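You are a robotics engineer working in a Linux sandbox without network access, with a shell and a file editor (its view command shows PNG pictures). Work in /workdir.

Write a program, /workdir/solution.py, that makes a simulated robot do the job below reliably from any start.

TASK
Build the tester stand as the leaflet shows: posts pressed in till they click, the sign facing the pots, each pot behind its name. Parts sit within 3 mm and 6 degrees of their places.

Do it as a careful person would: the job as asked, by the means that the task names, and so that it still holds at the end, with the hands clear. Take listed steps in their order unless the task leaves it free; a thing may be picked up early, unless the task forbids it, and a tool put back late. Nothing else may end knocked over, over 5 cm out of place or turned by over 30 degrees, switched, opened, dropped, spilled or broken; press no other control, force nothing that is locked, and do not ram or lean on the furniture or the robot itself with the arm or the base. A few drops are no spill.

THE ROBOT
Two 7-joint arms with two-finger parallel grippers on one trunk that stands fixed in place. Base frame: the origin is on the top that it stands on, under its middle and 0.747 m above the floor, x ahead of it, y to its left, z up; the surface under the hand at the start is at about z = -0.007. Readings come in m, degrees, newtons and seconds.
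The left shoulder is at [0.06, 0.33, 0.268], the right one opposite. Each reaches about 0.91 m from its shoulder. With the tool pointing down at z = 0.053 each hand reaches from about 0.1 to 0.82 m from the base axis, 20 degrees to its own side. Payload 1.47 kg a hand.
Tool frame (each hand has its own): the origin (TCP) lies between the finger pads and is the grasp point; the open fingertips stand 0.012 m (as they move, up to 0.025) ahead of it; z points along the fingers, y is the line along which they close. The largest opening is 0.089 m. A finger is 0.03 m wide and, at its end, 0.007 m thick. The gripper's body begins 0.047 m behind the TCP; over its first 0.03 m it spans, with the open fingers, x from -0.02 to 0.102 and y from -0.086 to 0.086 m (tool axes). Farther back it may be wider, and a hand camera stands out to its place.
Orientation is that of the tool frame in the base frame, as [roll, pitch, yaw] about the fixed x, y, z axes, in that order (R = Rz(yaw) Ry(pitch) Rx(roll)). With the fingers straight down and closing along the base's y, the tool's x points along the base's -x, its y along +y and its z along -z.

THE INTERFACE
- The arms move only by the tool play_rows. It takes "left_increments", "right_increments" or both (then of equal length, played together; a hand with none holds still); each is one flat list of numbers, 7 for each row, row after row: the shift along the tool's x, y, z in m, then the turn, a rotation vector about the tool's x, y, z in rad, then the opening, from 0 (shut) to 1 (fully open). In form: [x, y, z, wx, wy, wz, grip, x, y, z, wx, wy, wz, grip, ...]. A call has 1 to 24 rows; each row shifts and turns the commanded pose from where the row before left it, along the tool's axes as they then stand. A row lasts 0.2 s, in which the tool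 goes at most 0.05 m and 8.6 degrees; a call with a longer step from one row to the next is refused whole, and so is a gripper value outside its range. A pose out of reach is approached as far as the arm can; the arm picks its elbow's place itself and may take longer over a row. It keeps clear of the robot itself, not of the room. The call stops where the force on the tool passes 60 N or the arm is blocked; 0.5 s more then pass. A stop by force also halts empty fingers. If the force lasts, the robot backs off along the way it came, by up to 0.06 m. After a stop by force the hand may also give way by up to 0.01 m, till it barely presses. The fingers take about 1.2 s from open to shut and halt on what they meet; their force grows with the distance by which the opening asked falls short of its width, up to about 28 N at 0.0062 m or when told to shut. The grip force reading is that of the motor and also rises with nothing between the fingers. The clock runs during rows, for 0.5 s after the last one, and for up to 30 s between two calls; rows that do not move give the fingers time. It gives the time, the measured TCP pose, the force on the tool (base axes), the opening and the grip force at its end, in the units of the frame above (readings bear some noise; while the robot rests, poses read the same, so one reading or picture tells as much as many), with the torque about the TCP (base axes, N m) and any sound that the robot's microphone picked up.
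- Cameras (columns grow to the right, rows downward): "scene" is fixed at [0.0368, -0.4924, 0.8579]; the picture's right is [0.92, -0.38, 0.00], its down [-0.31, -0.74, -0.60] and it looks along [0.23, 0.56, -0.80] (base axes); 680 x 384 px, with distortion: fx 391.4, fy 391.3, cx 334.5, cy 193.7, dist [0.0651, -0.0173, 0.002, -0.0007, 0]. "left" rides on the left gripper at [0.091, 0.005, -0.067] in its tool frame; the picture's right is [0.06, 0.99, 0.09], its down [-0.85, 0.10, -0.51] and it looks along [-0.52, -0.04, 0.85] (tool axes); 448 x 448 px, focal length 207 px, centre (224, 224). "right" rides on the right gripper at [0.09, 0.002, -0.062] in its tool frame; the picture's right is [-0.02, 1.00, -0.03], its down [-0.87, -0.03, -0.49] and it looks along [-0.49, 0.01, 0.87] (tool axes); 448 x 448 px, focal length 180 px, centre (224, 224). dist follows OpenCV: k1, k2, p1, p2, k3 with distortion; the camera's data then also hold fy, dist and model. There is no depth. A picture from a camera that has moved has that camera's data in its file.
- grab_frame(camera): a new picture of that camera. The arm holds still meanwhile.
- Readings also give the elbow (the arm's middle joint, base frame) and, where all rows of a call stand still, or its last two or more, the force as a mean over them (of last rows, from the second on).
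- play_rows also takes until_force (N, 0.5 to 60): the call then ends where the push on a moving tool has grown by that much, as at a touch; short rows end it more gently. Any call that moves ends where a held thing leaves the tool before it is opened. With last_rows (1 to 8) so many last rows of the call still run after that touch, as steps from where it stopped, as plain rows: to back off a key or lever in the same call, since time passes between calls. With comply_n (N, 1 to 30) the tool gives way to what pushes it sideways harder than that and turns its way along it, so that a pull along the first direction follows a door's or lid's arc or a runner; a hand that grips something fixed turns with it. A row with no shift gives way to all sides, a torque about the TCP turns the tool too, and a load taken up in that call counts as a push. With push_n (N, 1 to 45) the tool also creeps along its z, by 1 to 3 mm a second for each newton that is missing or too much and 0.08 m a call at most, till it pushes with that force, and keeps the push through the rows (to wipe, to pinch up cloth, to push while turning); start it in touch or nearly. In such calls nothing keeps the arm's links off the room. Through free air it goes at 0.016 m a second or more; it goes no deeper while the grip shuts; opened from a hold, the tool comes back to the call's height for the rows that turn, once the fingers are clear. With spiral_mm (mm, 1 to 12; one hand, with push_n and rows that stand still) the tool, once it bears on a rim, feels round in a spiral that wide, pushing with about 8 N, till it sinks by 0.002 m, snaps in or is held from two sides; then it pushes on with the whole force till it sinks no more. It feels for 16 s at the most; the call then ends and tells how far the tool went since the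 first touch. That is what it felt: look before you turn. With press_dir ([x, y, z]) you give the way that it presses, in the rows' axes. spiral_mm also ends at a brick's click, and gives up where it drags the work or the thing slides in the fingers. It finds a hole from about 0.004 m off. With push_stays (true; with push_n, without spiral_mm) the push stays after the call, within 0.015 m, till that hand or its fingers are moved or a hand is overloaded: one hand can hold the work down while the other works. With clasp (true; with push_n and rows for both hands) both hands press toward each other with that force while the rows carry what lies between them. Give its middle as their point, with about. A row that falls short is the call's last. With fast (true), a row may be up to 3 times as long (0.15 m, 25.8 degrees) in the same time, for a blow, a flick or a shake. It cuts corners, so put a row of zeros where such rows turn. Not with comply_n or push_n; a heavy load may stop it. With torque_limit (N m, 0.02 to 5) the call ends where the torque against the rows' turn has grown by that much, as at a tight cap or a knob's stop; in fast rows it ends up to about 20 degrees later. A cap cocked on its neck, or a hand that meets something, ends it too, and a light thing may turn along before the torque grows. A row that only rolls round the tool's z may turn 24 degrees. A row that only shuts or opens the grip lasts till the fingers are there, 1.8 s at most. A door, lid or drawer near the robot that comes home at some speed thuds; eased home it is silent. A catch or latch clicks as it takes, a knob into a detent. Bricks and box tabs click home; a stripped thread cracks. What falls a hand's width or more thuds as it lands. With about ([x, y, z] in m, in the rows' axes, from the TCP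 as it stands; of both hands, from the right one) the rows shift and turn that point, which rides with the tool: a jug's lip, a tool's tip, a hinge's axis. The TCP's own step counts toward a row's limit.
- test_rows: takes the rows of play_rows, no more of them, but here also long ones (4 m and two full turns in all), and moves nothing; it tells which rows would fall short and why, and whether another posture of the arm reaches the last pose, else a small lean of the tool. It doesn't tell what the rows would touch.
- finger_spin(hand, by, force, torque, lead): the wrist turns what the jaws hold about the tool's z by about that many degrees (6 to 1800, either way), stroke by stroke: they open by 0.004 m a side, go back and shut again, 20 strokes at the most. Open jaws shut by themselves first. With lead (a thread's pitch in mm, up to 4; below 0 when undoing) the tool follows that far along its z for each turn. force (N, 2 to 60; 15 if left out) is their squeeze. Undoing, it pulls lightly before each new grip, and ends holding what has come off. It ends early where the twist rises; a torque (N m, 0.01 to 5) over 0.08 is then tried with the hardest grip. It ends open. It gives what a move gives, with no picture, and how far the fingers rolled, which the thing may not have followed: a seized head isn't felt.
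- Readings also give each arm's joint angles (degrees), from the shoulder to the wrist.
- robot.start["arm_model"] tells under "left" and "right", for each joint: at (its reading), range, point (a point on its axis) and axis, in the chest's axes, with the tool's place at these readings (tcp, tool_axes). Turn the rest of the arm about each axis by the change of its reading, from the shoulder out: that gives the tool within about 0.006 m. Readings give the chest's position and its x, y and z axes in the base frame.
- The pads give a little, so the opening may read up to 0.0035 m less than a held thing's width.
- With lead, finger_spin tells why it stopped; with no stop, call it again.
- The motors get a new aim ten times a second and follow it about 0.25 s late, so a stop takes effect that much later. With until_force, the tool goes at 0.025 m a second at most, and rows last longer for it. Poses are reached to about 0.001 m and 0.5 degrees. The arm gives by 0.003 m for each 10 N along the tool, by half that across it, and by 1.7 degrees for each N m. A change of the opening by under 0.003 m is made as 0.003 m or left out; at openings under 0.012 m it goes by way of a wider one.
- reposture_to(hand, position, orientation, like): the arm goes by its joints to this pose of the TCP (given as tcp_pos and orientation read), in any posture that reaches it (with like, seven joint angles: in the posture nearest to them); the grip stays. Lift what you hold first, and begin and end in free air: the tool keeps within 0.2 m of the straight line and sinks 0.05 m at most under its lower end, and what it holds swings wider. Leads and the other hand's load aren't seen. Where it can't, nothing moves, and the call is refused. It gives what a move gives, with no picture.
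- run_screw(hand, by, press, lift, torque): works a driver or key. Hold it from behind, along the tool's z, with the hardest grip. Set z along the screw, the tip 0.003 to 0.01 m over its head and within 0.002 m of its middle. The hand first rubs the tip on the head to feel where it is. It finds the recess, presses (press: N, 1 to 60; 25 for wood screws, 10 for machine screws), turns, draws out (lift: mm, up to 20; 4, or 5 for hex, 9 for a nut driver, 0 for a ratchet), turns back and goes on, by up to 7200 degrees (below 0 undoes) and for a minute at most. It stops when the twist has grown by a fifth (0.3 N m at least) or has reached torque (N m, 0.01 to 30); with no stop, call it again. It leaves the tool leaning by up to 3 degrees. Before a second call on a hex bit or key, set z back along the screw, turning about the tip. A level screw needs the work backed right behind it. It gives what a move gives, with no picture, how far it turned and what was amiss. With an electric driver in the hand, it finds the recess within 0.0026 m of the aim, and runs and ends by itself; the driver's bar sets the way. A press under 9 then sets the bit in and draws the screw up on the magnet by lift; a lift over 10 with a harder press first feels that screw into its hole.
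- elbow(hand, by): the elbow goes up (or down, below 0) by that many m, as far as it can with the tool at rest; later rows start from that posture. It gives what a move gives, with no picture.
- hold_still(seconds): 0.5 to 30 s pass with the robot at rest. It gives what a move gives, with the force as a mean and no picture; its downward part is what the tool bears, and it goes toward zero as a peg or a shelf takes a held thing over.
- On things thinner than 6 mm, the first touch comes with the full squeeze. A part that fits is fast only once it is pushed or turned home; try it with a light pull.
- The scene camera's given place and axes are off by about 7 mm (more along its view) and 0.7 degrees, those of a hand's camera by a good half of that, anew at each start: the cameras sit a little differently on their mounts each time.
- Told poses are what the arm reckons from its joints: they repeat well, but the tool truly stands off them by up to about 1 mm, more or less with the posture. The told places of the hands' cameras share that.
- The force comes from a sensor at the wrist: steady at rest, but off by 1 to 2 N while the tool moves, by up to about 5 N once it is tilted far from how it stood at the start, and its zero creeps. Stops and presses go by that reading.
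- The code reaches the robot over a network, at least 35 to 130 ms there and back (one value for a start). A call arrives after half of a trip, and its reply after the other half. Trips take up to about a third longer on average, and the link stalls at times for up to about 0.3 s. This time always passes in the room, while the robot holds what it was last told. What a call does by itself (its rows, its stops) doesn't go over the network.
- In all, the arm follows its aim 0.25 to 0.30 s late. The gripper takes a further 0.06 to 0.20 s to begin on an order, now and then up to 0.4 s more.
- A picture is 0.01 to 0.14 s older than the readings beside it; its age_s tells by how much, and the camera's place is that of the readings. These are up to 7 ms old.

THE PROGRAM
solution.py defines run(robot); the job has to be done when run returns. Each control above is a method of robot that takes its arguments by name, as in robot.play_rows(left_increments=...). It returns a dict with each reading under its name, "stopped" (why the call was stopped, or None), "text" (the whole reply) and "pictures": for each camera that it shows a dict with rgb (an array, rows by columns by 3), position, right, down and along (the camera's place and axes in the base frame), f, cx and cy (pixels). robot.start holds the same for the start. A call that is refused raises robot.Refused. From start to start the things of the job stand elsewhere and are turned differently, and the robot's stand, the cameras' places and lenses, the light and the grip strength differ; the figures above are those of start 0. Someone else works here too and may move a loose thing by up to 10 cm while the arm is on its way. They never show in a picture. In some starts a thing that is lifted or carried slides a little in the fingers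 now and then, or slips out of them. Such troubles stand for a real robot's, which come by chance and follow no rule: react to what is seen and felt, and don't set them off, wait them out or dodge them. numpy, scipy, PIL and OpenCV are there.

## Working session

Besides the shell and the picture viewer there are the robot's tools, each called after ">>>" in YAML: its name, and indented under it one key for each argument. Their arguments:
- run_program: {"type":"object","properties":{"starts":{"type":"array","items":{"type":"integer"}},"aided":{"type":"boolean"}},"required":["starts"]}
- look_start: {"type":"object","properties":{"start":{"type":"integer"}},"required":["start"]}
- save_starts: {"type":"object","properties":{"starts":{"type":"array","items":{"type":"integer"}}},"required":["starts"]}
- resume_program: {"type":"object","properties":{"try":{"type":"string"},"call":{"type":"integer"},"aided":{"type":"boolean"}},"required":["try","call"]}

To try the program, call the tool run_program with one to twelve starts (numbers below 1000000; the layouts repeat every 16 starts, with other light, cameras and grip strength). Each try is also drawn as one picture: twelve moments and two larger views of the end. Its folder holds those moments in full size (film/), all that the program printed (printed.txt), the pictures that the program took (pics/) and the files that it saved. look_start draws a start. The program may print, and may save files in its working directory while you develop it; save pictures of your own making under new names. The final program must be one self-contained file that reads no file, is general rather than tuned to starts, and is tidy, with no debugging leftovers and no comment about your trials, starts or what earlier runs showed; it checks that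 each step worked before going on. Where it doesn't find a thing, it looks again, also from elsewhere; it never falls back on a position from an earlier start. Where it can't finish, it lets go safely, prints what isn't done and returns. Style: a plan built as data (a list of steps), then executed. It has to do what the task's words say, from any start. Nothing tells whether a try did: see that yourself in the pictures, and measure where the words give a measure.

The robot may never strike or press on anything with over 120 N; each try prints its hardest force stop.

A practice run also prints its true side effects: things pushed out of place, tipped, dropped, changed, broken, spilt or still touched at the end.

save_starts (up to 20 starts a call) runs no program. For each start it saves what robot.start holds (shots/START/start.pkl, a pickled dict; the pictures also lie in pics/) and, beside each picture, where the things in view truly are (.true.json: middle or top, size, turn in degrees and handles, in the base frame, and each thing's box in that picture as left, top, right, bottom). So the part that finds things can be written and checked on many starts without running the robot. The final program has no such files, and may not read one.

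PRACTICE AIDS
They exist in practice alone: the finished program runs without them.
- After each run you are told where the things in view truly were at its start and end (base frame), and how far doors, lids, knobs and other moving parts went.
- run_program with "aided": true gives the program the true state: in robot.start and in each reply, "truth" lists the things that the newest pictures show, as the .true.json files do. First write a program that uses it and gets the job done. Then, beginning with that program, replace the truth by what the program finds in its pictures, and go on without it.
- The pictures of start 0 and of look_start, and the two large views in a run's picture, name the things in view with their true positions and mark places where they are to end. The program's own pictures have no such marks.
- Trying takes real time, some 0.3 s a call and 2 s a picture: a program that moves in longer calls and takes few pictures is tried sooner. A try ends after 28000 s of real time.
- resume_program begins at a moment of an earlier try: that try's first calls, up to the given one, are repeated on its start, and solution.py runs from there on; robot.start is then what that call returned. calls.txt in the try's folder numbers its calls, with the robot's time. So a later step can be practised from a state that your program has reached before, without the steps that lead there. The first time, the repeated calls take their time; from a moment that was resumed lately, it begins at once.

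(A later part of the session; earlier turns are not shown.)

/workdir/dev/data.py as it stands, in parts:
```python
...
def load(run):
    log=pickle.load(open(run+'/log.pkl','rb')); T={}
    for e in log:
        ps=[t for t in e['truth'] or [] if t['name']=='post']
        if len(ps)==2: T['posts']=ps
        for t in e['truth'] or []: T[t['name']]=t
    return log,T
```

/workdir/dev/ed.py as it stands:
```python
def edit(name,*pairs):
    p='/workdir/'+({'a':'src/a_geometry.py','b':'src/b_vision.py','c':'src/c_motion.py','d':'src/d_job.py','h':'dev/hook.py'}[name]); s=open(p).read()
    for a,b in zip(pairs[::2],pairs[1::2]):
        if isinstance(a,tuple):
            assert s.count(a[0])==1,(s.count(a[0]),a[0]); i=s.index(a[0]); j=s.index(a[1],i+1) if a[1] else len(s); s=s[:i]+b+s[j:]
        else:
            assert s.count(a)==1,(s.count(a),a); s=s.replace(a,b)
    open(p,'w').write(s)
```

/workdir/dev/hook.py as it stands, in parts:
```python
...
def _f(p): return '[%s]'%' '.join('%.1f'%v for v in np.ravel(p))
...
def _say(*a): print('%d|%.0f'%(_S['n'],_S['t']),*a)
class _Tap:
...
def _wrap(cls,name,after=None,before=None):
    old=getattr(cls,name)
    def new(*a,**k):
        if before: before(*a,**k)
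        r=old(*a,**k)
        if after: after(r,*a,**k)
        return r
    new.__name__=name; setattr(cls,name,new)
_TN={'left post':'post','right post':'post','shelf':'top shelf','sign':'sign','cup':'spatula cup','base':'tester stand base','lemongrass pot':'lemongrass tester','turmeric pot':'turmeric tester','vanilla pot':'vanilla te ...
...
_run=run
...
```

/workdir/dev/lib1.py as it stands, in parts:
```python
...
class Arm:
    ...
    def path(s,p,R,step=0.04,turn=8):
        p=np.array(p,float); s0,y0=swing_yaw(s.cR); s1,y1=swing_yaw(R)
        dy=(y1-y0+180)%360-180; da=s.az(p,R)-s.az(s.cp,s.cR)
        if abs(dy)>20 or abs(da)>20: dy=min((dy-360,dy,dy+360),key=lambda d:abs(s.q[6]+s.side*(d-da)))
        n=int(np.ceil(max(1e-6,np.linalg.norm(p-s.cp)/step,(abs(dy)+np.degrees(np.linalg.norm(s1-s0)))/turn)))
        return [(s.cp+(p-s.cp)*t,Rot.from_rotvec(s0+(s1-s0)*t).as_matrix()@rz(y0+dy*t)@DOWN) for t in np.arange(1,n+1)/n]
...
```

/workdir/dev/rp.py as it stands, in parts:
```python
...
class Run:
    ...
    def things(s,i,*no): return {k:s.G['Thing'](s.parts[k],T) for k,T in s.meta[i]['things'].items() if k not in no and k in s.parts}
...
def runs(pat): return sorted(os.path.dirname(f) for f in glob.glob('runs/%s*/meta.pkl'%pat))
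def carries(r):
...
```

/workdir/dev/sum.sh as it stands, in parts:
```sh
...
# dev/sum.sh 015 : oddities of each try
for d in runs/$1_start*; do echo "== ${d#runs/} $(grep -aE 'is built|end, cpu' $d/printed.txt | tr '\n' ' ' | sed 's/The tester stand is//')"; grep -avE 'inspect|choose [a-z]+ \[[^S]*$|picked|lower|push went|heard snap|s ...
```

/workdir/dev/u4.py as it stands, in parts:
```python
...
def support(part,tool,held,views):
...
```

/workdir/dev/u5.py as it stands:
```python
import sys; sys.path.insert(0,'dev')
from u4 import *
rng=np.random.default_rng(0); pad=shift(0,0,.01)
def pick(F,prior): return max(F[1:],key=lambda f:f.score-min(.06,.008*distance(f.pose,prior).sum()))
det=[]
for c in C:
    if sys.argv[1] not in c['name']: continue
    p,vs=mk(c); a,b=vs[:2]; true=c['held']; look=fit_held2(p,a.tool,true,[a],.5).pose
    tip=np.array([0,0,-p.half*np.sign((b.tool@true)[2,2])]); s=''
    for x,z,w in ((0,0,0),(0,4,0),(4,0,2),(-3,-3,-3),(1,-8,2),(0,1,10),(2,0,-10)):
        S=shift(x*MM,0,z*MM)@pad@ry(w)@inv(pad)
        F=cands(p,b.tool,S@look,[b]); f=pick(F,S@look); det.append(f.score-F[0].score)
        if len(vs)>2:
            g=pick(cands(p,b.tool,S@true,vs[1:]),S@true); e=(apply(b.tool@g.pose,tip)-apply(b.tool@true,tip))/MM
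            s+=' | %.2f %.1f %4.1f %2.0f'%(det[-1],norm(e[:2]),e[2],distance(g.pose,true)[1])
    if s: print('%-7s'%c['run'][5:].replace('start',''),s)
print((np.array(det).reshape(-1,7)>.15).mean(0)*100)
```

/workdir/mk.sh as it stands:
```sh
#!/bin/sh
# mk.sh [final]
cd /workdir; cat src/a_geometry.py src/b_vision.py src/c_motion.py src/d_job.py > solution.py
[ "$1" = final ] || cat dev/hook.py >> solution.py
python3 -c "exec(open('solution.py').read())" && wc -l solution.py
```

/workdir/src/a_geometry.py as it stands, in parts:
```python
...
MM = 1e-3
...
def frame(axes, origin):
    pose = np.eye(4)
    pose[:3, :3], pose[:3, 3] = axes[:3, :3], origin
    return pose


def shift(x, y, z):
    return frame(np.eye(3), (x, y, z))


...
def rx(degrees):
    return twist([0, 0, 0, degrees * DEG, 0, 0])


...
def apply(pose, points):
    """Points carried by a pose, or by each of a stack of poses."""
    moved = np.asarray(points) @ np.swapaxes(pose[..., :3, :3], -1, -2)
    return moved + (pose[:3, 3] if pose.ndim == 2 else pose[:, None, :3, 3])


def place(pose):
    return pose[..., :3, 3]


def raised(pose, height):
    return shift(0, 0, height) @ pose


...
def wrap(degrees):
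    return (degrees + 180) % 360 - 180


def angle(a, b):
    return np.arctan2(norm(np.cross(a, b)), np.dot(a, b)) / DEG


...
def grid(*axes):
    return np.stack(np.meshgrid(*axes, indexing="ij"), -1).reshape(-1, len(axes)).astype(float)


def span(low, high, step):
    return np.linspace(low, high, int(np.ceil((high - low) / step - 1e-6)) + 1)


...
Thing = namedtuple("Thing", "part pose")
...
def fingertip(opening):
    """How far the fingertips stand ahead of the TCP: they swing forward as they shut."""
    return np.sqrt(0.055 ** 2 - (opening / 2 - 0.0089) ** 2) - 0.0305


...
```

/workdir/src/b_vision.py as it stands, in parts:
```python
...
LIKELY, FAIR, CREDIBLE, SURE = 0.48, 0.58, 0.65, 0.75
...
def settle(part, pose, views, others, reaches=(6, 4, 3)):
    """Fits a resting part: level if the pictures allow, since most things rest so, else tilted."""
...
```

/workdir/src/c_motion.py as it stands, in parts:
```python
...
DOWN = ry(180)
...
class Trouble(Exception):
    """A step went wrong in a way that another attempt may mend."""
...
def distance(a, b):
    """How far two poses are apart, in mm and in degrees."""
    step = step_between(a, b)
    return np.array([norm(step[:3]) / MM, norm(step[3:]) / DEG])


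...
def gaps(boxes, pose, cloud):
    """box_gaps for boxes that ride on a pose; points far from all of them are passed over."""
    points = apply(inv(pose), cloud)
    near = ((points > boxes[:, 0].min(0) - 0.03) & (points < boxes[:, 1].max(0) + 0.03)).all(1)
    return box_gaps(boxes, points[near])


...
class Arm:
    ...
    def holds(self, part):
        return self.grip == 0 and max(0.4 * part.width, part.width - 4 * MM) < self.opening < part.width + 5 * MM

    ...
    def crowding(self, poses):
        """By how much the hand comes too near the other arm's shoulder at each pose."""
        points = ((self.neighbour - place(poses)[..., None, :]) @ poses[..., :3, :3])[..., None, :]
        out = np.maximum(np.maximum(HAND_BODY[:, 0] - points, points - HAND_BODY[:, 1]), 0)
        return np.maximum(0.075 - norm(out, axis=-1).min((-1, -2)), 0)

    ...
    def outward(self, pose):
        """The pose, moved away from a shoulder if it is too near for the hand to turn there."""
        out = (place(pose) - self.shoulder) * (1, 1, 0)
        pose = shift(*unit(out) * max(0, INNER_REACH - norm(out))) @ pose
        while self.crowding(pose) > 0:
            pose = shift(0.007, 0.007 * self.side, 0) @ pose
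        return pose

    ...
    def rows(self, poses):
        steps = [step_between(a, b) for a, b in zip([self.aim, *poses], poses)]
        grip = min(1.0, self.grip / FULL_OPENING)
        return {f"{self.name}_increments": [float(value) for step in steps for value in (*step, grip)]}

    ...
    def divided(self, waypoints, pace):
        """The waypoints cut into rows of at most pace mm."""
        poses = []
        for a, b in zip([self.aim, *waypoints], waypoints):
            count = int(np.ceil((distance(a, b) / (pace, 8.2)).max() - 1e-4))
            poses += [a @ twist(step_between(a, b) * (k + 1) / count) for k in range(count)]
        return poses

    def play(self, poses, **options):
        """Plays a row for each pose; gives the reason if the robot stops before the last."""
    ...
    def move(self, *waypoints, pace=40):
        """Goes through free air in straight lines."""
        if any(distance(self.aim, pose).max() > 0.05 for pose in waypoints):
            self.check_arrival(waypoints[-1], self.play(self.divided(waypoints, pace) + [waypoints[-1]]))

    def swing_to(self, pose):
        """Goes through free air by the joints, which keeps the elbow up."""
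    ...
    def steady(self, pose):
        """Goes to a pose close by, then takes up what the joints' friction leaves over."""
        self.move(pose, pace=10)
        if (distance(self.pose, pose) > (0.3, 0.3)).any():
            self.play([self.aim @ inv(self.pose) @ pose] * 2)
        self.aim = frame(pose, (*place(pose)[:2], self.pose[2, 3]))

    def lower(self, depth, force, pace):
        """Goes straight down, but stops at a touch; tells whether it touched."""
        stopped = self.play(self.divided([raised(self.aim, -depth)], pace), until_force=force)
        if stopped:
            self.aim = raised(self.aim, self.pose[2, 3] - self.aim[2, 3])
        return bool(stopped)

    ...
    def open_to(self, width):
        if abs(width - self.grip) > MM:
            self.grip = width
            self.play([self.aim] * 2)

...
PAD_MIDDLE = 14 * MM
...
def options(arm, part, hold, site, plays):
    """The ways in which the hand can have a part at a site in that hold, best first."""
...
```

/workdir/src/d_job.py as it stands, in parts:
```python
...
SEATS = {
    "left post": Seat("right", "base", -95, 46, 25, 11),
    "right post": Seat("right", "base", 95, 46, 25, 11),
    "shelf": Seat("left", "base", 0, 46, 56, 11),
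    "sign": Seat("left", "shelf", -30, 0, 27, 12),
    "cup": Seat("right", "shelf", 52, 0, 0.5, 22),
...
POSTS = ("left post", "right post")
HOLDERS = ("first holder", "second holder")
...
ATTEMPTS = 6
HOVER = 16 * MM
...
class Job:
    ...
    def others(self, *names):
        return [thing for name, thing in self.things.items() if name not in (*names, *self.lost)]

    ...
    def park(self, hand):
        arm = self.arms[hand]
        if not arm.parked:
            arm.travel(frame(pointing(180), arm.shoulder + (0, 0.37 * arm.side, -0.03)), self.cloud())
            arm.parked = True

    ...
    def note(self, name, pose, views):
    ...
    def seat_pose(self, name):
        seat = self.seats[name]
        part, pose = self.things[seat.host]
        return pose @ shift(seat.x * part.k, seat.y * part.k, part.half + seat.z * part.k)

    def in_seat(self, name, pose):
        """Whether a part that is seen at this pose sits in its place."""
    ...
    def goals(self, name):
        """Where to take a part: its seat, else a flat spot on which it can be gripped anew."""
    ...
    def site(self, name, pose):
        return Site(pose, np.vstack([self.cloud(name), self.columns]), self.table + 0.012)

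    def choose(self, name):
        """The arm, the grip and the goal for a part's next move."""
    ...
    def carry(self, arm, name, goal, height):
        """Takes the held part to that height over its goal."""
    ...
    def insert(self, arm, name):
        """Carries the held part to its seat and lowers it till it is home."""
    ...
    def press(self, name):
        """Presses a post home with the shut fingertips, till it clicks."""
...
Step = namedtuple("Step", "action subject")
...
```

View /workdir/v/a.png

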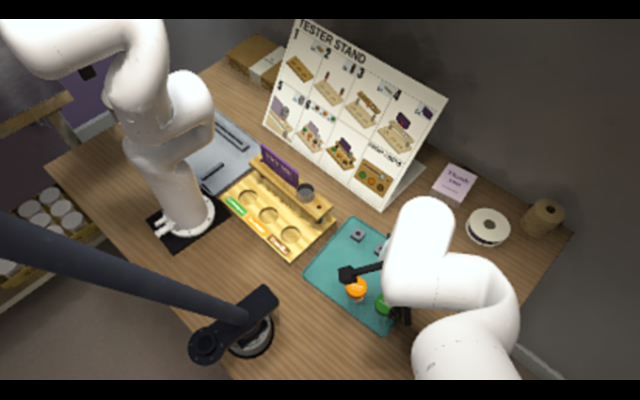

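```bash
cd /workdir && export OPENBLAS_NUM_THREADS=1 && grep -a -B3 -A4 -E "stopped .*(left the|slip|leaves|held)" runs/01*/printed.txt | sed 's/runs\///; s/\/printed.txt//; s/_start/_/' | cut -c1-170 | head -70
```

```text
012_13-177|239  choose left [269.9 275.6 35.1] yaw 84 tilt 16 cost 0.6 open 66 
012_13-185|252   lower 44.9 went 44.4 F [0.0 0.1 0.2]
012_13-188|254  picked open 49.6/49.5
012_13:189|255   stopped stopped in row 5 (left hand): the held thing left the tool; the commanded pose is now the measured one
012_13:the left arm stopped: stopped in row 5 (left hand): the held thing left the tool; the commanded pose is now the measured one; looking again
012_13-205|277 inspect shelf v53 [269.9 278.6 15.3] yaw -96.4 tilt 0.0 q0.98 ERR [-0.1 -0.4 0.3] tyaw -96.0 ttilt 0
012_13-205|277  choose left [269.6 276.4 35.4] yaw 84 tilt 16 cost 0.6 open 66 
012_13-213|288   lower 45.2 went 44.9 F [0.2 -0.1 0.3]
012_13-216|290  picked open 49.6/49.5
--
012_3-101|128   lower 27.6 went 7.6 F [-0.2 -0.4 -0.1]
012_3-106|130   hold v32+1 [306.9 189.8 83.4] yaw -118 tilt 0 slid [0.3 -0.6 0.9] 3.3 ERR [-0.2 -0.3 1.5] tyaw -65.0 ttilt 0 mytilt 3.4
012_3-109|134   lower 27.6 went 4.0 F [0.0 -0.1 0.1]
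012_3:110|140   stopped stopped in row 6 (right hand): it sank and bears again, or is held from two sides; the commanded pose is now the measured one
012_3-122|158 inspect left post v36 OFF [0.3 0.1 1.1] yaw -149.9 tilt 0.0 q0.88 ERR [0.4 0.1 0.7] tyaw -63.0 ttilt 0
012_3-127|168   lower 16.0 went 10.1 F [0.2 -0.2 0.6]
012_3-135|176   heard snap
012_3-135|176   push went [0.0 0.0 -1.5] F [-0.2 -1.5 18.2]
--
013_1-123|165  choose right [334.2 -21.2 26.2] yaw -96 tilt 20 cost 3.0 open 28 
013_1-130|182   lower 45.1 went 41.3 F [-0.2 -1.1 0.3]
013_1-134|185  picked open 21.6/22.1
013_1:135|186   stopped stopped in row 4 (right hand): the held thing left the tool; the commanded pose is now the measured one
013_1:the right arm stopped: stopped in row 4 (right hand): the held thing left the tool; the commanded pose is now the measured one; looking again
013_1-144|199   LOST turmeric pot v39
013_1-150|216 inspect right post v42 [344.5 -36.3 7.7] yaw 91.2 tilt 90.0 q0.72 ERR [-0.5 0.7 0.7] tyaw -178.0 ttilt 90
013_1-150|216  choose right [343.9 -6.0 25.9] yaw -89 tilt 20 cost 0.9 open 38 
013_1-157|230   lower 44.9 went 43.3 F [-0.9 -0.6 2.9]
013_1-160|232  picked open 22.1/22.1
013_1:161|233   stopped stopped in row 4 (right hand): the held thing left the tool; the commanded pose is now the measured one
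013_1:the right arm stopped: stopped in row 4 (right hand): the held thing left the tool; the commanded pose is now the measured one; looking again
013_1-189|283 inspect right post v57 [344.6 -31.3 11.1] yaw 93.0 tilt 81.3 q0.69 ERR [-0.4 0.7 1.1] tyaw -142.0 ttilt 82
013_1-189|283  choose right [343.6 -9.0 32.9] yaw -87 tilt 21 cost 0.8 open 38 
013_1-196|296   lower 45.2 went 45.8 F [-0.1 -0.3 -0.3]
013_1-199|298  picked open 21.6/22.1
--
013_5-100|141   hold v30+1 [261.6 170.1 82.3] yaw -113 tilt 3 slid [0.2 0.0 0.8] 1.4 ERR [-0.5 0.2 0.0] tyaw -24.0 ttilt 2 mytilt 1.2
013_5-103|145   lower 26.1 went 4.8 F [-0.5 -0.2 0.2]
013_5-104|146   lower 21.3 went 0.4 F [0.0 0.2 0.0]
013_5:105|150   stopped stopped in row 6 (right hand): it sank and bears again, or is held from two sides; the commanded pose is now the measured one
013_5-116|169 inspect left post v34 OFF [-0.2 0.0 -0.0] yaw 160.2 tilt 0.0 q0.93 ERR [-0.1 -0.0 -2.3] tyaw -25.0 ttilt 0
013_5-121|179   lower 16.0 went 10.3 F [0.0 0.0 0.6]
013_5-128|187   heard snap
013_5-128|187   push went [-0.9 0.1 -1.4] F [-0.8 -1.7 16.8]
--
015_10-112|148   hold v30+1 [272.8 300.1 81.4] yaw -105 tilt 3 slid [0.3 0.0 0.7] 0.9 ERR [1.2 -0.3 0.5] tyaw -74.0 ttilt 3 mytilt 0.9
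015_10-115|152   lower 27.7 went 5.1 F [-0.6 0.1 0.0]
015_10-116|153   lower 22.6 went 0.4 F [-0.2 0.3 -0.3]
015_10:117|159   stopped stopped in row 6 (right hand): it sank and bears again, or is held from two sides; the commanded pose is now the measured one
015_10-130|179 inspect left post v34 OFF [2.1 2.9 0.4] yaw 150.0 tilt 0.0 q0.92 ERR [0.3 -1.2 -0.8] tyaw -73.0 ttilt 0
015_10-130|179  choose right [276.3 299.8 54.3] yaw -111 tilt 0 cost 0.0 open 39 
015_10-138|191   lower 53.8 went 53.1 F [0.0 0.3 -0.5]
015_10-141|193  picked v37 open 22.8/23.2
--
015_10-280|402  choose left [137.9 544.3 33.0] yaw -35 tilt 13 cost 0.9 open 71 
015_10-288|412   lower 44.8 went 43.9 F [0.5 -0.1 0.3]
015_10-291|414  picked v68 open 54.7/54.9
015_10:292|416   stopped stopped in row 6 (left hand): the held thing left the tool; the commanded pose is now the measured one
015_10:the left arm stopped: stopped in row 6 (left hand): the held thing left the tool; the commanded pose is now the measured one; looking again
015_10-307|437 inspect shelf v74 [148.5 539.9 13.7] yaw -41.1 tilt 6.3 q0.95 ERR [-0.5 -0.1 -1.3] tyaw -41.0 ttilt 7
015_10-307|437  choose left [147.3 539.2 32.5] yaw -42 tilt 12 cost 0.6 open 71 
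015_10-315|447   lower 45.2 went 45.5 F [0.4 -0.1 0.4]
015_10-318|448  picked v77 open 54.7/54.9
--
015_12-238|332  choose left [391.0 282.7 62.4] yaw -94 tilt 0 cost 0.2 open 21 
015_12-245|344   lower 45.0 went 44.0 F [-0.1 0.0 0.4]
015_12-248|346  picked v59 open 4.8/4.6
015_12:249|347   stopped stopped in row 5 (left hand): the held thing left the tool; the commanded pose is now the measured one
015_12:the left arm stopped: stopped in row 5 (left hand): the held thing left the tool; the commanded pose is now the measured one; looking again
015_12-265|369 inspect sign v65 [390.4 282.2 32.8] yaw 86.2 tilt 0.0 q0.79 ERR [0.4 0.2 -1.2] tyaw 86.0 ttilt 0
```

```bash
cd /workdir && export OPENBLAS_NUM_THREADS=1 && cat > dev/slips.py <<'E'
import sys; sys.path.insert(0,'dev')
from rp import *
for d in runs(sys.argv[1]):
    st,log=pickle.load(open(d+'/log.pkl','rb')); M=pickle.load(open(d+'/meta.pkl','rb'))
    for i,(k,kw,rep) in enumerate(log):
        if isinstance(rep,str) or 'left the tool' not in str(rep.get('stopped')): continue
        m=[m for m in M if m['i']<i][-1]; h=m['hand']; t0=[l[2]['t'] for l in log[:m['i']] if 't' in l[2] and not isinstance(l[2],str)][-1]
        print(d[5:],m['name'],k,'dt %.1f'%(rep['t']-t0),'moved',(np.array(rep[h+'_tcp_pos'])-m['tool'][:3,3])*1e3,'open %.1f'%(rep[h+'_opening']*1e3),rep.get('heard'))
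E
python3 dev/slips.py 01; grep -a -A3 "left the tool" runs/015_start{1,2,4,5,7,9,11,14,15,16}/printed.txt | grep -av "arm stopped" | cut -c1-170
```

```text
012_start13 shelf play_rows dt 1.6 moved [21.5 -5.8 84.3] open 23.9 None
015_start10 shelf play_rows dt 2.2 moved [  3.6  12.  116.7] open 22.4 None
015_start12 sign play_rows dt 1.6 moved [-0.2  0.2 96. ] open 0.0 None
015_start9 turmeric pot reposture_to dt 7.5 moved [-49.  172.2 117.5] open 16.0 thud
runs/015_start5/printed.txt:195|304   stopped stopped in row 5 (left hand): the held thing left the tool; the commanded pose is now the measured one
runs/015_start5/printed.txt-211|327 inspect shelf v53 [200.4 371.5 16.9] yaw -92.5 tilt 0.0 q0.98 ERR [0.4 -0.5 -1.1] tyaw -93.0 ttilt 0
runs/015_start5/printed.txt-211|327  choose left [203.9 450.4 36.9] yaw -93 tilt 16 cost 0.5 open 66 
runs/015_start5/printed.txt-219|338   lower 44.8 went 44.5 F [0.5 -0.6 0.3]
--
runs/015_start9/printed.txt:387|535   stopped stopped (right hand): the held thing left the tool; the commanded pose is now the measured one
runs/015_start9/printed.txt-403|563 inspect turmeric pot v106 OFF [-1.5 -0.1 -0.8] yaw 86.2 tilt 0.0 q0.75 ERR [-0.2 0.6 -0.4] tyaw 72.0 ttilt 0
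runs/015_start9/printed.txt-410|572 inspect vanilla pot v109 [247.3 -179.0 17.9] yaw -0.0 tilt 0.0 q0.88 ERR [0.3 0.0 -0.1] tyaw -25.0 ttilt 0
runs/015_start9/printed.txt-410|572  choose right [248.3 -178.2 42.4] yaw -145 tilt 8 cost 0.2 open 58 
```

```bash
cd /workdir && export OPENBLAS_NUM_THREADS=1 && python3 - <<'E'
import sys; sys.path.insert(0,'dev')
from ed import edit
edit('c','grid((0, 0.03, 0.06), [0], (0, -0.06))','grid((0, 0.035, 0.07), [0], (0, -0.06))',
'''        strain += np.maximum(30 - bend, 0) / 10 + np.maximum(elbow - 176, 0) / 3 + self.crowding(poses) / 0.01
        possible = (tilt < 96) & (abs(slew) < 110) & (45 < elbow) & (elbow < 188) & (abs(twist) < 135)
''','''        crowding = self.crowding(poses)
        strain += np.maximum(30 - bend, 0) / 10 + np.maximum(elbow - 176, 0) / 3 + crowding / (3 * MM)
        possible = (tilt < 96) & (abs(slew) < 110) & (45 < elbow) & (elbow < 188) & (abs(twist) < 135)
        possible &= crowding < 8 * MM
''',
'''    def crossing(self, start, end, shares):''','''    def climb(self, pose, height):
        """Poses from a pose up to that height, bearing away from the other arm's shoulder."""
        path = [pose]
        for rise in np.diff(span(0, max(0, height - pose[2, 3]), 0.03)):
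            path.append(raised(path[-1], rise))
            while self.crowding(path[-1]) > self.crowding(pose):
                path[-1] = shift(0, 3 * MM * self.side, 0) @ path[-1]
        return path

    def crossing(self, start, end, shares):''',
('''            ends = [raised(pose, max(0, height''','''

# ---------------------------------------------------------------- choosing'''),'''            up, down = self.climb(self.aim, height), self.climb(end, height)[::-1]
            across = self.crossing(self.outward(up[-1]), self.outward(down[0]), span(0, 1, 0.04))
            room = min(gaps(boxes, pose @ seat, cloud).min()
                       for pose in (up[-1], *across, down[0]) for boxes, seat in riders)
            if room > best:
                best, arch = room, (up, across[0], across[-1], down)
            if room > 0.02:
                break
        up, a, b, down = arch
        legs = max(1, norm(place(b) - place(a)) / 0.14, angle(a[:3, 2], b[:3, 2]) / 25)
        self.parked = False
        self.move(*up, a, pace=30)
        for pose in self.crossing(a, b, span(0, 1, 1 / legs)[1:]):
            self.swing_to(pose)
        self.move(*down, pace=30)
''',
'''        stopped = self.play(self.divided([raised(self.aim, -depth)], pace), until_force=force)
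        if stopped:
''','''        stopped = self.play(self.divided([raised(self.aim, -depth)], pace), until_force=force)
        if stopped or distance(self.pose, self.aim)[0] > 8:
''',
'''            yield cost, pad @ DOWN @ shift(0, 0, PAD_MIDDLE - fingertip(part.width))
''','''            for flip in (0, 180) if sideways and not part.reversible else (0,):
                yield cost, rx(flip) @ pad @ DOWN @ shift(0, 0, PAD_MIDDLE - fingertip(part.width))
''')
E
grep -a "has moved" runs/01*/printed.txt | head; grep -a "LOST" runs/015*/printed.txt | sed 's/.*_start//; s/\/printed.txt//' | awk '{$1=substr($1,1,index($1,":")); print}' | tr '\n' ';' | cut -c1-2500
```

```text
runs/011_start13/printed.txt:the turmeric pot has moved; looking again
runs/013_start0/printed.txt:the vanilla pot has moved; looking again
runs/013_start0/printed.txt:the vanilla pot has moved; looking again
runs/013_start0/printed.txt:the vanilla pot has moved; looking again
runs/013_start0/printed.txt:the vanilla pot has moved; looking again
runs/013_start0/printed.txt:the vanilla pot has moved; looking again
runs/013_start0/printed.txt:the vanilla pot has moved; looking again
runs/013_start6/printed.txt:the vanilla pot has moved; looking again
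runs/013_start6/printed.txt:the vanilla pot has moved; looking again
runs/015_start9/printed.txt:the lemongrass pot has moved; looking again
1: LOST right post v33;10: LOST sign v115;10: LOST lemongrass pot v115;5: LOST sign v64;7: LOST right post v43;9: LOST lemongrass pot v82;
```

```bash
cd /workdir && ls runs/015_start9 runs/015_start9/pics | head -20; grep -a "inspect sign.*OFF" runs/01*/printed.txt | cut -c1-150
```

```text
runs/015_start9:
calls.txt
film
film.png
log.pkl
meta.pkl
pics
printed.txt
solution.py

runs/015_start9/pics:
000_left.json
000_left.png
000_right.json
000_right.png
000_scene.json
000_scene.png
014_right.json
014_right.png
017_right.json
runs/011_start13/printed.txt:232|316 inspect sign v55 OFF [0.2 -0.1 -0.3] yaw 0.0 tilt 0.0 q0.58 ERR [-0.1 -0.4 -1.4] tyaw -96.0 ttilt 0
runs/012_start13/printed.txt:283|378 inspect sign v73 OFF [0.5 0.3 -0.4] yaw 0.2 tilt 0.0 q0.85 ERR [0.3 0.3 -1.3] tyaw -96.0 ttilt 0
runs/012_start3/printed.txt:314|416 inspect sign v77 OFF [0.3 0.4 0.3] yaw 0.0 tilt 0.0 q0.87 ERR [0.6 0.2 0.4] tyaw -88.0 ttilt 0
runs/013_start0/printed.txt:266|344 inspect sign v67 OFF [0.0 0.1 0.1] yaw 0.0 tilt 0.0 q0.87 ERR [0.1 0.1 -1.2] tyaw -83.0 ttilt 0
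runs/013_start4/printed.txt:271|353 inspect sign v65 OFF [0.2 -0.0 0.7] yaw -0.3 tilt 0.0 q0.90 ERR [-0.6 -0.2 0.4] tyaw -91.0 ttilt 0
runs/013_start6/printed.txt:263|338 inspect sign v65 OFF [0.2 0.3 0.2] yaw 0.2 tilt 0.0 q0.86 ERR [-0.4 0.2 -0.5] tyaw -91.0 ttilt 0
runs/013_start8/printed.txt:263|343 inspect sign v65 OFF [0.4 0.3 -0.0] yaw 0.1 tilt 0.0 q0.87 ERR [-0.1 -0.6 -0.1] tyaw -93.0 ttilt 0
runs/015_start1/printed.txt:281|416 inspect sign v65 OFF [-0.5 0.6 0.4] yaw -0.4 tilt 0.0 q0.88 ERR [0.3 -0.5 -0.9] tyaw -84.0 ttilt 0
runs/015_start10/printed.txt:389|537 inspect sign v94 OFF [0.7 0.3 0.1] yaw -0.4 tilt 0.0 q0.88 ERR [0.1 -0.2 -0.7] tyaw -86.0 ttilt 0
runs/015_start12/printed.txt:307|423 inspect sign v74 OFF [-0.5 0.4 0.2] yaw -0.4 tilt 0.0 q0.80 ERR [-0.1 -0.5 -1.1] tyaw -93.0 ttilt 0
runs/015_start14/printed.txt:279|372 inspect sign v68 OFF [-0.4 0.4 0.7] yaw -0.0 tilt 0.0 q0.83 ERR [-0.4 -0.0 0.5] tyaw -86.0 ttilt 0
runs/015_start15/printed.txt:280|381 inspect sign v65 OFF [0.3 0.8 -0.0] yaw -0.0 tilt 0.0 q0.86 ERR [0.1 0.5 -1.8] tyaw -89.0 ttilt 0
runs/015_start16/printed.txt:280|383 inspect sign v68 OFF [-0.3 -0.1 -0.2] yaw -0.2 tilt 0.0 q0.85 ERR [0.3 0.1 -0.8] tyaw -84.0 ttilt 0
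runs/015_start2/printed.txt:275|380 inspect sign v65 OFF [-0.7 0.7 0.7] yaw -0.4 tilt 0.0 q0.91 ERR [-0.1 0.0 0.3] tyaw -84.0 ttilt 0
runs/015_start4/printed.txt:299|406 inspect sign v67 OFF [-0.6 0.2 0.6] yaw 0.1 tilt 0.0 q0.86 ERR [-0.7 -0.2 0.2] tyaw -91.0 ttilt 0
runs/015_start9/printed.txt:254|342 inspect sign v64 OFF [-0.5 0.2 -0.5] yaw -0.3 tilt 0.0 q0.84 ERR [-0.1 1.1 0.0] tyaw -87.0 ttilt 0
```

```bash
cd /workdir && export OPENBLAS_NUM_THREADS=1 && python3 - <<'E'
import sys; sys.path.insert(0,'dev')
from ed import edit
edit('d',
('''        self.lost, self.felt_home, self.clicked =''','''    # ---- getting about'''),'''        self.lost, self.seated, self.felt_home, self.clicked = {*SEATS, *HOLDERS}, set(), set(), set()
        self.sightings, self.table, self.out_of_reach = {}, 0.0, []
        self.hints, self.alarms, self.held_look = {}, [], None

''',
'''            missing = [name for name in self.parts if self.parts[name] is part and name in self.lost]
            if sought.intersection(missing):
''','''            for name in sought & self.lost & set(SEATS):
                if self.parts[name] is part and self.seats[name].host not in self.lost:
                    found = settle(part, self.seat_pose(name), views, self.others(), (4, 3))
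                    if found.score > (LIKELY if name in self.felt_home else SURE) and self.in_seat(name, found.pose):
                        self.note(name, found.pose, views)
            missing = [name for name in self.parts if self.parts[name] is part and name in self.lost]
            if sought.intersection(missing):
''',
'''            if norm((place(self.things[name].pose) - middle)[:2]) < radius:
''','''            if norm((place(self.things[name].pose) - middle)[:2]) < radius and not self.is_fast(name):
''',
'''        self.things[name] = Thing(part, pose)
        self.lost.discard(name)

    def inspect(''','''        self.relocate(name, pose)
        self.lost.discard(name)

    def relocate(self, name, pose):
        """Notes a thing's new pose; what is seated in it goes along."""
        for guest in self.seated:
            if self.seats[guest].host == name:
                self.relocate(guest, pose @ inv(self.things[name].pose) @ self.things[guest].pose)
        self.things[name] = Thing(self.parts[name], pose)

    def is_fast(self, name):
        """Whether a post has clicked in and been seen in its place, so that it is now part of the base."""
        return name in self.clicked and name in self.seated

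    def inspect(''',
'''        if share > 0.15 and score < 0.45:
            raise Trouble(f"the {name} has moved")
''','''        if share > 0.15 and score < 0.45 - 0.1 * self.alarms.count(name):
            self.alarms.append(name)
            raise Trouble(f"the {name} seems to have moved")
''',
'''            return False
        self.things[host] = Thing(part, pose)
''','''            return False
        self.relocate(host, pose)
''',
'''        part, held = arm.load
        for option in options(arm, part, inv(held), self.site(name, goal), (3.5 * MM,))[:12:3]:
''','''        part, held = arm.load
        for option in options(arm, part, inv(held), self.site(name, goal), (3.5 * MM, 2 * MM))[:20:5]:
''',
('''    def let_go(self, arm, name):''','''    def press(self, name):'''),'''    def set_down(self, arm, name, goals):
        """Lowers the held part, till it bears, onto the first of the goals that the hand can reach."""
        for goal in goals:
            if not arm.holds(arm.load.part):
                return
            try:
                self.carry(arm, name, goal, 2 * HOVER)
                arm.steady(arm.aim)
                if arm.lower(3 * HOVER, 4, 2):
                    return
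            except Trouble as trouble:
                print(trouble)
        arm.lower(arm.pose[2, 3] - self.table, 4, 3)

    def let_go(self, arm, name):
        """Opens the hand if it holds the part, and backs off upward."""
        if arm.load:
            part, held = arm.load
            self.things[name], arm.load = Thing(part, arm.pose @ held), None
            if arm.holds(part):
                self.lost.discard(name)
            arm.open_to(part.width + 7 * MM)
        arm.rise(0.06)

    def transfer(self, name):
        """Takes a part to its seat, or to a place from which it can be taken there."""
        arm, option, stopover = self.choose(name)
        clicks, refuges = arm.clicks, [self.things[name].pose, *self.stopovers(name)]
        try:
            self.pick(arm, name, option)
            if stopover is None:
                self.insert(arm, name)
                self.felt_home.add(name)
            else:
                self.set_down(arm, name, [stopover, *refuges])
        except Trouble as trouble:
            print(f"{trouble}; looking again")
            if arm.load:
                self.set_down(arm, name, refuges)
        self.let_go(arm, name)
        if arm.clicks > clicks and name in POSTS:
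            self.clicked.add(name)

    def mount(self, name):
        """Brings a part to its seat, and sees that it sits there."""
        for attempt in itertools.count():
            self.inspect(name)
            if self.seats[name].host in self.lost:
                self.inspect(self.seats[name].host)
            if self.in_seat(name, self.things[name].pose):
                self.seated.add(name)
                self.bumps = np.zeros((0, 3))
                return
            if attempt == ATTEMPTS or any(self.seats[guest].host == name for guest in self.seated):
                raise Trouble(f"the {name} is not in its place")
            self.seated.discard(name)
            self.felt_home.discard(name)
            self.transfer(name)

''',
('''    def goals(self, name):''','''        if isinstance(part, Round):'''),'''    def stopovers(self, name):
        """The poses on flat spots in which a part can be left, to be gripped anew."""
        part, pose = self.things[name]
''',
'''enumerate(self.goals(name))''','''enumerate([self.seat_pose(name), *self.stopovers(name)])''',
'''        raise Trouble(f"the {name} did not click")
''','''        raise Trouble(f"the {name} did not click")

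    def review(self, name):
        """Looks the finished stand over, and mounts again what isn't in its place any more."""
        self.inspect(name)
        for part in SEATS:
            if not self.is_fast(part) and (part in self.lost or not self.in_seat(part, self.things[part].pose)):
                self.mount(part)

    def stand_down(self, name):
        """Sets down what a hand still holds and takes both hands away."""
        with contextlib.suppress(Trouble):
            for arm in self.arms.values():
                if arm.load:
                    self.set_down(arm, name, [])
                    self.let_go(arm, name)
            for hand in sorted(self.arms, key=lambda hand: -self.arms[hand].side * self.arms[hand].pose[1, 3]):
                self.park(hand)
''',
'''    Step(Job.park, "right"),''','''    Step(Job.review, "base"),
    Step(Job.park, "right"),''',
('''        except (Trouble, robot.Refused) as trouble:''','''    print("The tester stand'''),'''        except Exception as trouble:
            print(f"Stopped: {trouble}.")
            print("Not done:", ", ".join(f"{step.action.__name__} {step.subject}" for step in PLAN[index:]))
            job.stand_down(subject)
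            return
''')
edit('a','import itertools\n','import contextlib\nimport itertools\n')
edit('c','''            reply = self.robot.play_rows(**self.rows(poses[start:start + 24]), **options)
''','''            try:
                reply = self.robot.play_rows(**self.rows(poses[start:start + 24]), **options)
            except self.robot.Refused as refusal:
                raise Trouble(f"a move was refused: {refusal}") from refusal
''')
edit('h','''PLAN=[Step(''','''_wrap(Job,'stand_down',None,lambda *a:print(_tb.format_exc()[-600:]))
def _final(robot):
    T=robot.grab_frame(camera='scene').get('truth'); j=_S['job']
    if not T or not j.parts: return
    b=[t for t in T if t['name']==_TN['base']][0]; B=frame(j.things['base'].pose,b['centre']); k=j.parts['base'].k; bad=[]; worst=0
    for n,s in j.seats.items():
        p=np.array([s.x,s.y,9+s.z])+((0,46,62) if s.host=='shelf' else 0); c=[t for t in T if t['name']==_TN[n]]
        if not c: bad.append(n+' unseen'); continue
        t=min(c,key=lambda t:norm(apply(B,p*k)-t['centre'])); e=(apply(inv(B),t['centre'])-p*k)/MM; worst=max(worst,norm(e))
        if norm(e)>2.5 or min(t['tilt'],180-t['tilt'] if 'post' in n else 99)>3 or (n in('sign','shelf') and abs(wrap(t['yaw']-b['yaw']))>3): bad.append('%s %s yaw %s tilt %s'%(n,_f(e),t['yaw'],t['tilt']))
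    _say('FINAL worst %.1f'%worst,bad,len(j.clicked))
PLAN=[Step(''','''    try: _run(_Tap(robot))
''','''    try: _run(_Tap(robot)); _final(_Tap(robot))
''')
E
./mk.sh
```

```text
1808 solution.py
```

>>> run_program:
  starts: [5,7,10,11,19,22,24,26,28,29,33,39]
  aided: true

```text
start 5: the program ran to its end; ended at 752 s after 518 calls; force stops 0; side effects: none; picture: runs/016_start5/film.png
truly, at the start (base frame, m): top shelf middle [0.199, 0.371, 0.018], turned -93.0 degrees; sign middle [0.305, 0.366, 0.04], turned 87.0 degrees; spatula cup middle [0.158, -0.23, 0.023], turned 149.0 degrees; lemongrass tester middle [0.17, -0.109, 0.02], turned 128.0 degrees; turmeric tester middle [0.183, -0.178, 0.02], turned -149.0 degrees; vanilla tester middle [0.275, -0.237, 0.02], turned -175.0 degrees; post middle [0.281, -0.129, 0.036], turned -157.0 degrees; post middle [0.274, -0.167, 0.04], turned -21.0 degrees; tester stand leaflet middle [0.49, 0.09, 0.124], turned -86.0 degrees; card pack middle [0.547, -0.204, 0.012], turned -130.0 degrees; ribbon reel middle [0.512, -0.343, 0.01], turned -92.0 degrees; twine spool middle [0.554, -0.447, 0.042], turned -112.0 degrees; tester stand base middle [0.213, 0.083, 0.005], turned -93.0 degrees; tester pot tray middle [0.216, -0.165, 0.006], turned -92.0 degrees; tester board tray middle [0.247, 0.369, 0.005], turned -93.0 degrees; mailer bundle middle [0.598, 0.465, 0.017], turned -91.0 degrees
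truly, at the end (base frame, m): top shelf middle [0.257, 0.082, 0.067], turned -93.0 degrees; sign middle [0.259, 0.111, 0.099], turned -93.0 degrees; spatula cup middle [0.255, 0.032, 0.074], turned 27.0 degrees; lemongrass tester middle [0.193, 0.158, 0.021], turned -143.0 degrees; turmeric tester middle [0.189, 0.087, 0.021], turned -28.0 degrees; vanilla tester middle [0.185, 0.015, 0.021], turned -7.0 degrees; post middle [0.262, 0.174, 0.038], turned -120.0 degrees
                                                                                                                                                                                                                                                                                                                                                                                                                                                                                                                                                                                                                                                                                                                                                                                                                                                                                                                                                                                                                                                                                                                                                                                                                                                                                                                                                                                                                                                                                                                                                                                                                                                                                                                                                                                                                                                                                                                                                                                                 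                                                                                                                                                                                                                                                                                                                                                                                                                                                                                                                                                                                                 .

start 7: the program ran to its end; ended at 724 s after 530 calls; force stops 0; side effects: none; picture: runs/016_start7/film.png
truly, at the start (base frame, m): top shelf middle [0.242, 0.44, 0.014], turned -150.0 degrees; sign middle [0.391, 0.368, 0.035], turned 84.0 degrees; spatula cup middle [0.268, -0.113, 0.019], turned 22.0 degrees; lemongrass tester middle [0.257, -0.172, 0.017], turned -97.0 degrees; turmeric tester middle [0.252, -0.255, 0.017], turned -150.0 degrees; vanilla tester middle [0.333, -0.238, 0.017], turned -121.0 degrees; post middle [0.333, -0.107, 0.032], turned -120.0 degrees; post middle [0.381, -0.17, 0.01], turned -178.0 degrees; tester stand leaflet middle [0.553, 0.045, 0.124], turned -91.0 degrees; tester pot tray middle [0.296, -0.18, 0.003], turned -95.0 degrees; tester stand base middle [0.273, 0.086, 0.002], turned -94.0 degrees; tester board tray middle [0.319, 0.38, 0.002], turned -96.0 degrees; ribbon reel middle [0.56, -0.343, 0.008], turned -123.0 degrees; card pack middle [0.619, -0.249, 0.01], turned -109.0 degrees; mailer bundle middle [0.632, 0.439, 0.015], turned -78.0 degrees
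truly, at the end (base frame, m): top shelf middle [0.316, 0.082, 0.064], turned -95.0 degrees; sign middle [0.318, 0.111, 0.095], turned -94.0 degrees; spatula cup middle [0.312, 0.033, 0.07], turned 176.0 degrees; lemongrass tester middle [0.252, 0.159, 0.018], turned 39.0 degrees; turmeric tester middle [0.247, 0.086, 0.018], turned 2.0 degrees; vanilla tester middle [0.243, 0.015, 0.018], turned 24.0 degrees; post middle [0.324, 0.172, 0.034], turned -94.0 degrees; post middle [0.31, -0.009, 0.034], turned 120.0 degrees
                                                                                                                                                                                                                                                                                                                                                                                                                                                                                                                                                                                                                                                                                                                                                                                                                                                                                                                                                                                                                                                                                                                                                                                                                                                                                                                                                                                                                                                                                                                                                                                                                                                                                                                                                                                                                                                                                                                                             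                                                                                                                                                                                                                                                                                                                                                                                                                                                                                                                                                                                                                                                     .

start 10: the program ran to its end; ended at 751 s after 532 calls; force stops 0; side effects: none; picture: runs/016_start10/film.png
truly, at the start (base frame, m): top shelf middle [0.157, 0.533, 0.014], turned -34.0 degrees; sign middle [0.29, 0.491, 0.039], turned 95.0 degrees; spatula cup middle [0.238, -0.008, 0.02], turned -18.0 degrees; lemongrass tester middle [0.253, -0.156, 0.017], turned 105.0 degrees; turmeric tester middle [0.233, -0.088, 0.017], turned -58.0 degrees; vanilla tester middle [0.368, -0.112, 0.017], turned -105.0 degrees; post middle [0.349, -0.018, 0.008], turned 105.0 degrees; post middle [0.352, -0.058, 0.039], turned -80.0 degrees; tester board tray middle [0.227, 0.485, 0.001], turned -85.0 degrees; card pack middle [0.629, -0.049, 0.007], turned -77.0 degrees; tester stand leaflet middle [0.514, 0.25, 0.131], turned -85.0 degrees; tester pot tray middle [0.29, -0.069, 0.002], turned -80.0 degrees; ribbon reel middle [0.593, -0.18, 0.004], turned -31.0 degrees; tester stand base middle [0.234, 0.198, 0.0], turned -85.0 degrees; twine spool middle [0.688, -0.25, 0.031], turned -60.0 degrees; mailer bundle middle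 [0.56, 0.629, 0.013], turned -83.0 degrees
truly, at the end (base frame, m): top shelf middle [0.283, 0.203, 0.069], turned -85.0 degrees; sign middle [0.281, 0.235, 0.104], turned -85.0 degrees; spatula cup middle [0.288, 0.148, 0.076], turned -109.0 degrees; lemongrass tester middle [0.2, 0.276, 0.018], turned 66.0 degrees; turmeric tester middle [0.207, 0.196, 0.018], turned 71.0 degrees; vanilla tester middle [0.215, 0.118, 0.018], turned 50.0 degrees; post middle [0.292, 0.104, 0.036], turned -68.0 degrees; post middle [0.274, 0.303, 0.036], turned -76.0 degrees; tester board tray middle [0.227, 0.485, 0.001], turned -85.0 degrees
                                                                                                                                                                                                                                                                                                                                                                                                                                                                                                                                                                                                                                                                                                                                                                                                                                                                                                                                                                                                                                                                                                                                                                                                                                                                                                                                                                                                                                                                                                                                                                                                                                                                                                                                                                                                                          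                                                                                                                                                                                                                                                                                                                                                                                                                                                                                                                                                                                                                                                                                                                                                                        .

start 11: the program ran to its end; ended at 677 s after 475 calls; force stops 0; side effects: none; picture: runs/016_start11/film.png
truly, at the start (base frame, m): top shelf middle [0.211, 0.341, 0.021], turned 110.0 degrees; sign middle [0.31, 0.289, 0.044], turned 95.0 degrees; spatula cup middle [0.197, -0.229, 0.026], turned -2.0 degrees; turmeric tester middle [0.196, -0.308, 0.023], turned -57.0 degrees; vanilla tester middle [0.333, -0.367, 0.023], turned -168.0 degrees; post middle [0.317, -0.23, 0.044], turned -87.0 degrees; post middle [0.32, -0.296, 0.044], turned 133.0 degrees; tester stand leaflet middle [0.498, -0.01, 0.142], turned -92.0 degrees; ribbon reel middle [0.522, -0.408, 0.012], turned -106.0 degrees; twine spool middle [0.639, -0.505, 0.043], turned -65.0 degrees; card pack middle [0.604, -0.313, 0.015], turned -96.0 degrees; tester pot tray middle [0.26, -0.298, 0.008], turned -87.0 degrees; tester stand base middle [0.224, -0.025, 0.007], turned -89.0 degrees; tester board tray middle [0.25, 0.284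, 0.007], turned -85.0 degrees; mailer bundle middle [0.571, 0.394, 0.07], turned -97.0 degrees
truly, at the end (base frame, m): top shelf middle [0.269, -0.026, 0.073], turned -89.0 degrees; sign middle [0.268, 0.004, 0.106], turned -89.0 degrees; spatula cup middle [0.269, -0.078, 0.079], turned -98.0 degrees; lemongrass tester middle [0.195, 0.049, 0.024], turned -175.0 degrees; turmeric tester middle [0.196, -0.026, 0.024], turned 78.0 degrees; vanilla tester middle [0.197, -0.102, 0.024], turned 17.0 degrees; post middle [0.268, 0.07, 0.041], turned -66.0 degrees; post middle [0.269, -0.121, 0.041], turned 134.0 degrees
                                                                                                                                                                                                                                                                                                                                                                                                                                                                                                                                                                                                                                                                                                                                                                                                                                                                                                                                                                                                                                                                                                                                                                                                                                                                                                                                                                                                                                                                                                                                                                                                                                                                                                                                                                                                                                     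                                                                                                                                                                                                                                                                                                                                                                                                                                                                                                                                                                                                                                                                                                                                                             .

start 19: the program ran to its end; ended at 665 s after 497 calls; force stops 0; side effects: none; picture: runs/016_start19/film.png
truly, at the start (base frame, m): top shelf middle [0.184, 0.444, 0.01], turned 178.0 degrees; sign middle [0.357, 0.415, 0.04], turned 92.0 degrees; spatula cup middle [0.345, -0.281, 0.021], turned 53.0 degrees; lemongrass tester middle [0.244, -0.178, 0.018], turned 13.0 degrees; turmeric tester middle [0.235, -0.276, 0.018], turned -30.0 degrees; vanilla tester middle [0.248, -0.104, 0.018], turned -105.0 degrees; post middle [0.354, -0.12, 0.04], turned -88.0 degrees; post middle [0.326, -0.201, 0.009], turned -158.0 degrees; tester stand leaflet middle [0.542, 0.119, 0.13], turned -89.0 degrees; tester stand base middle [0.262, 0.087, 0.001], turned -88.0 degrees; tester pot tray middle [0.294, -0.191, 0.003], turned -88.0 degrees; ribbon reel middle [0.585, -0.302, 0.006], turned -82.0 degrees; card pack middle [0.625, -0.172, 0.007], turned -83.0 degrees; twine spool middle [0.68, -0.404, 0.037], turned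 -123.0 degrees; tester board tray middle [0.294, 0.413, 0.002], turned -88.0 degrees
truly, at the end (base frame, m): top shelf middle [0.311, 0.088, 0.07], turned -88.0 degrees; sign middle [0.31, 0.12, 0.104], turned -88.0 degrees; spatula cup middle [0.313, 0.033, 0.077], turned -43.0 degrees; lemongrass tester middle [0.231, 0.166, 0.019], turned 156.0 degrees; turmeric tester middle [0.235, 0.087, 0.019], turned 120.0 degrees; vanilla tester middle [0.238, 0.008, 0.019], turned 75.0 degrees; post middle [0.307, 0.189, 0.037], turned -62.0 degrees; post middle [0.314, -0.011, 0.037], turned 138.0 degrees; tester board tray middle [0.292, 0.413, 0.002], turned -88.0 degrees
                                                                                                                                                                                                                                                                                                                                                                                                                                                                                                                                                                                                                                                                                                                                                                                                                                                                                                                                                                                                                                                                                                                                                                                                                                                                                                                                                                                                                                                                                                                                                                                                                                                                                                                                                                               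                                                                                                                                                                                                                                                                                                                                                                                                                                                                                                                                                                                                                                                                                                                                                                                                                   .

start 22: the program ran to its end; ended at 569 s after 423 calls; force stops 0; side effects: none; picture: runs/016_start22/film.png
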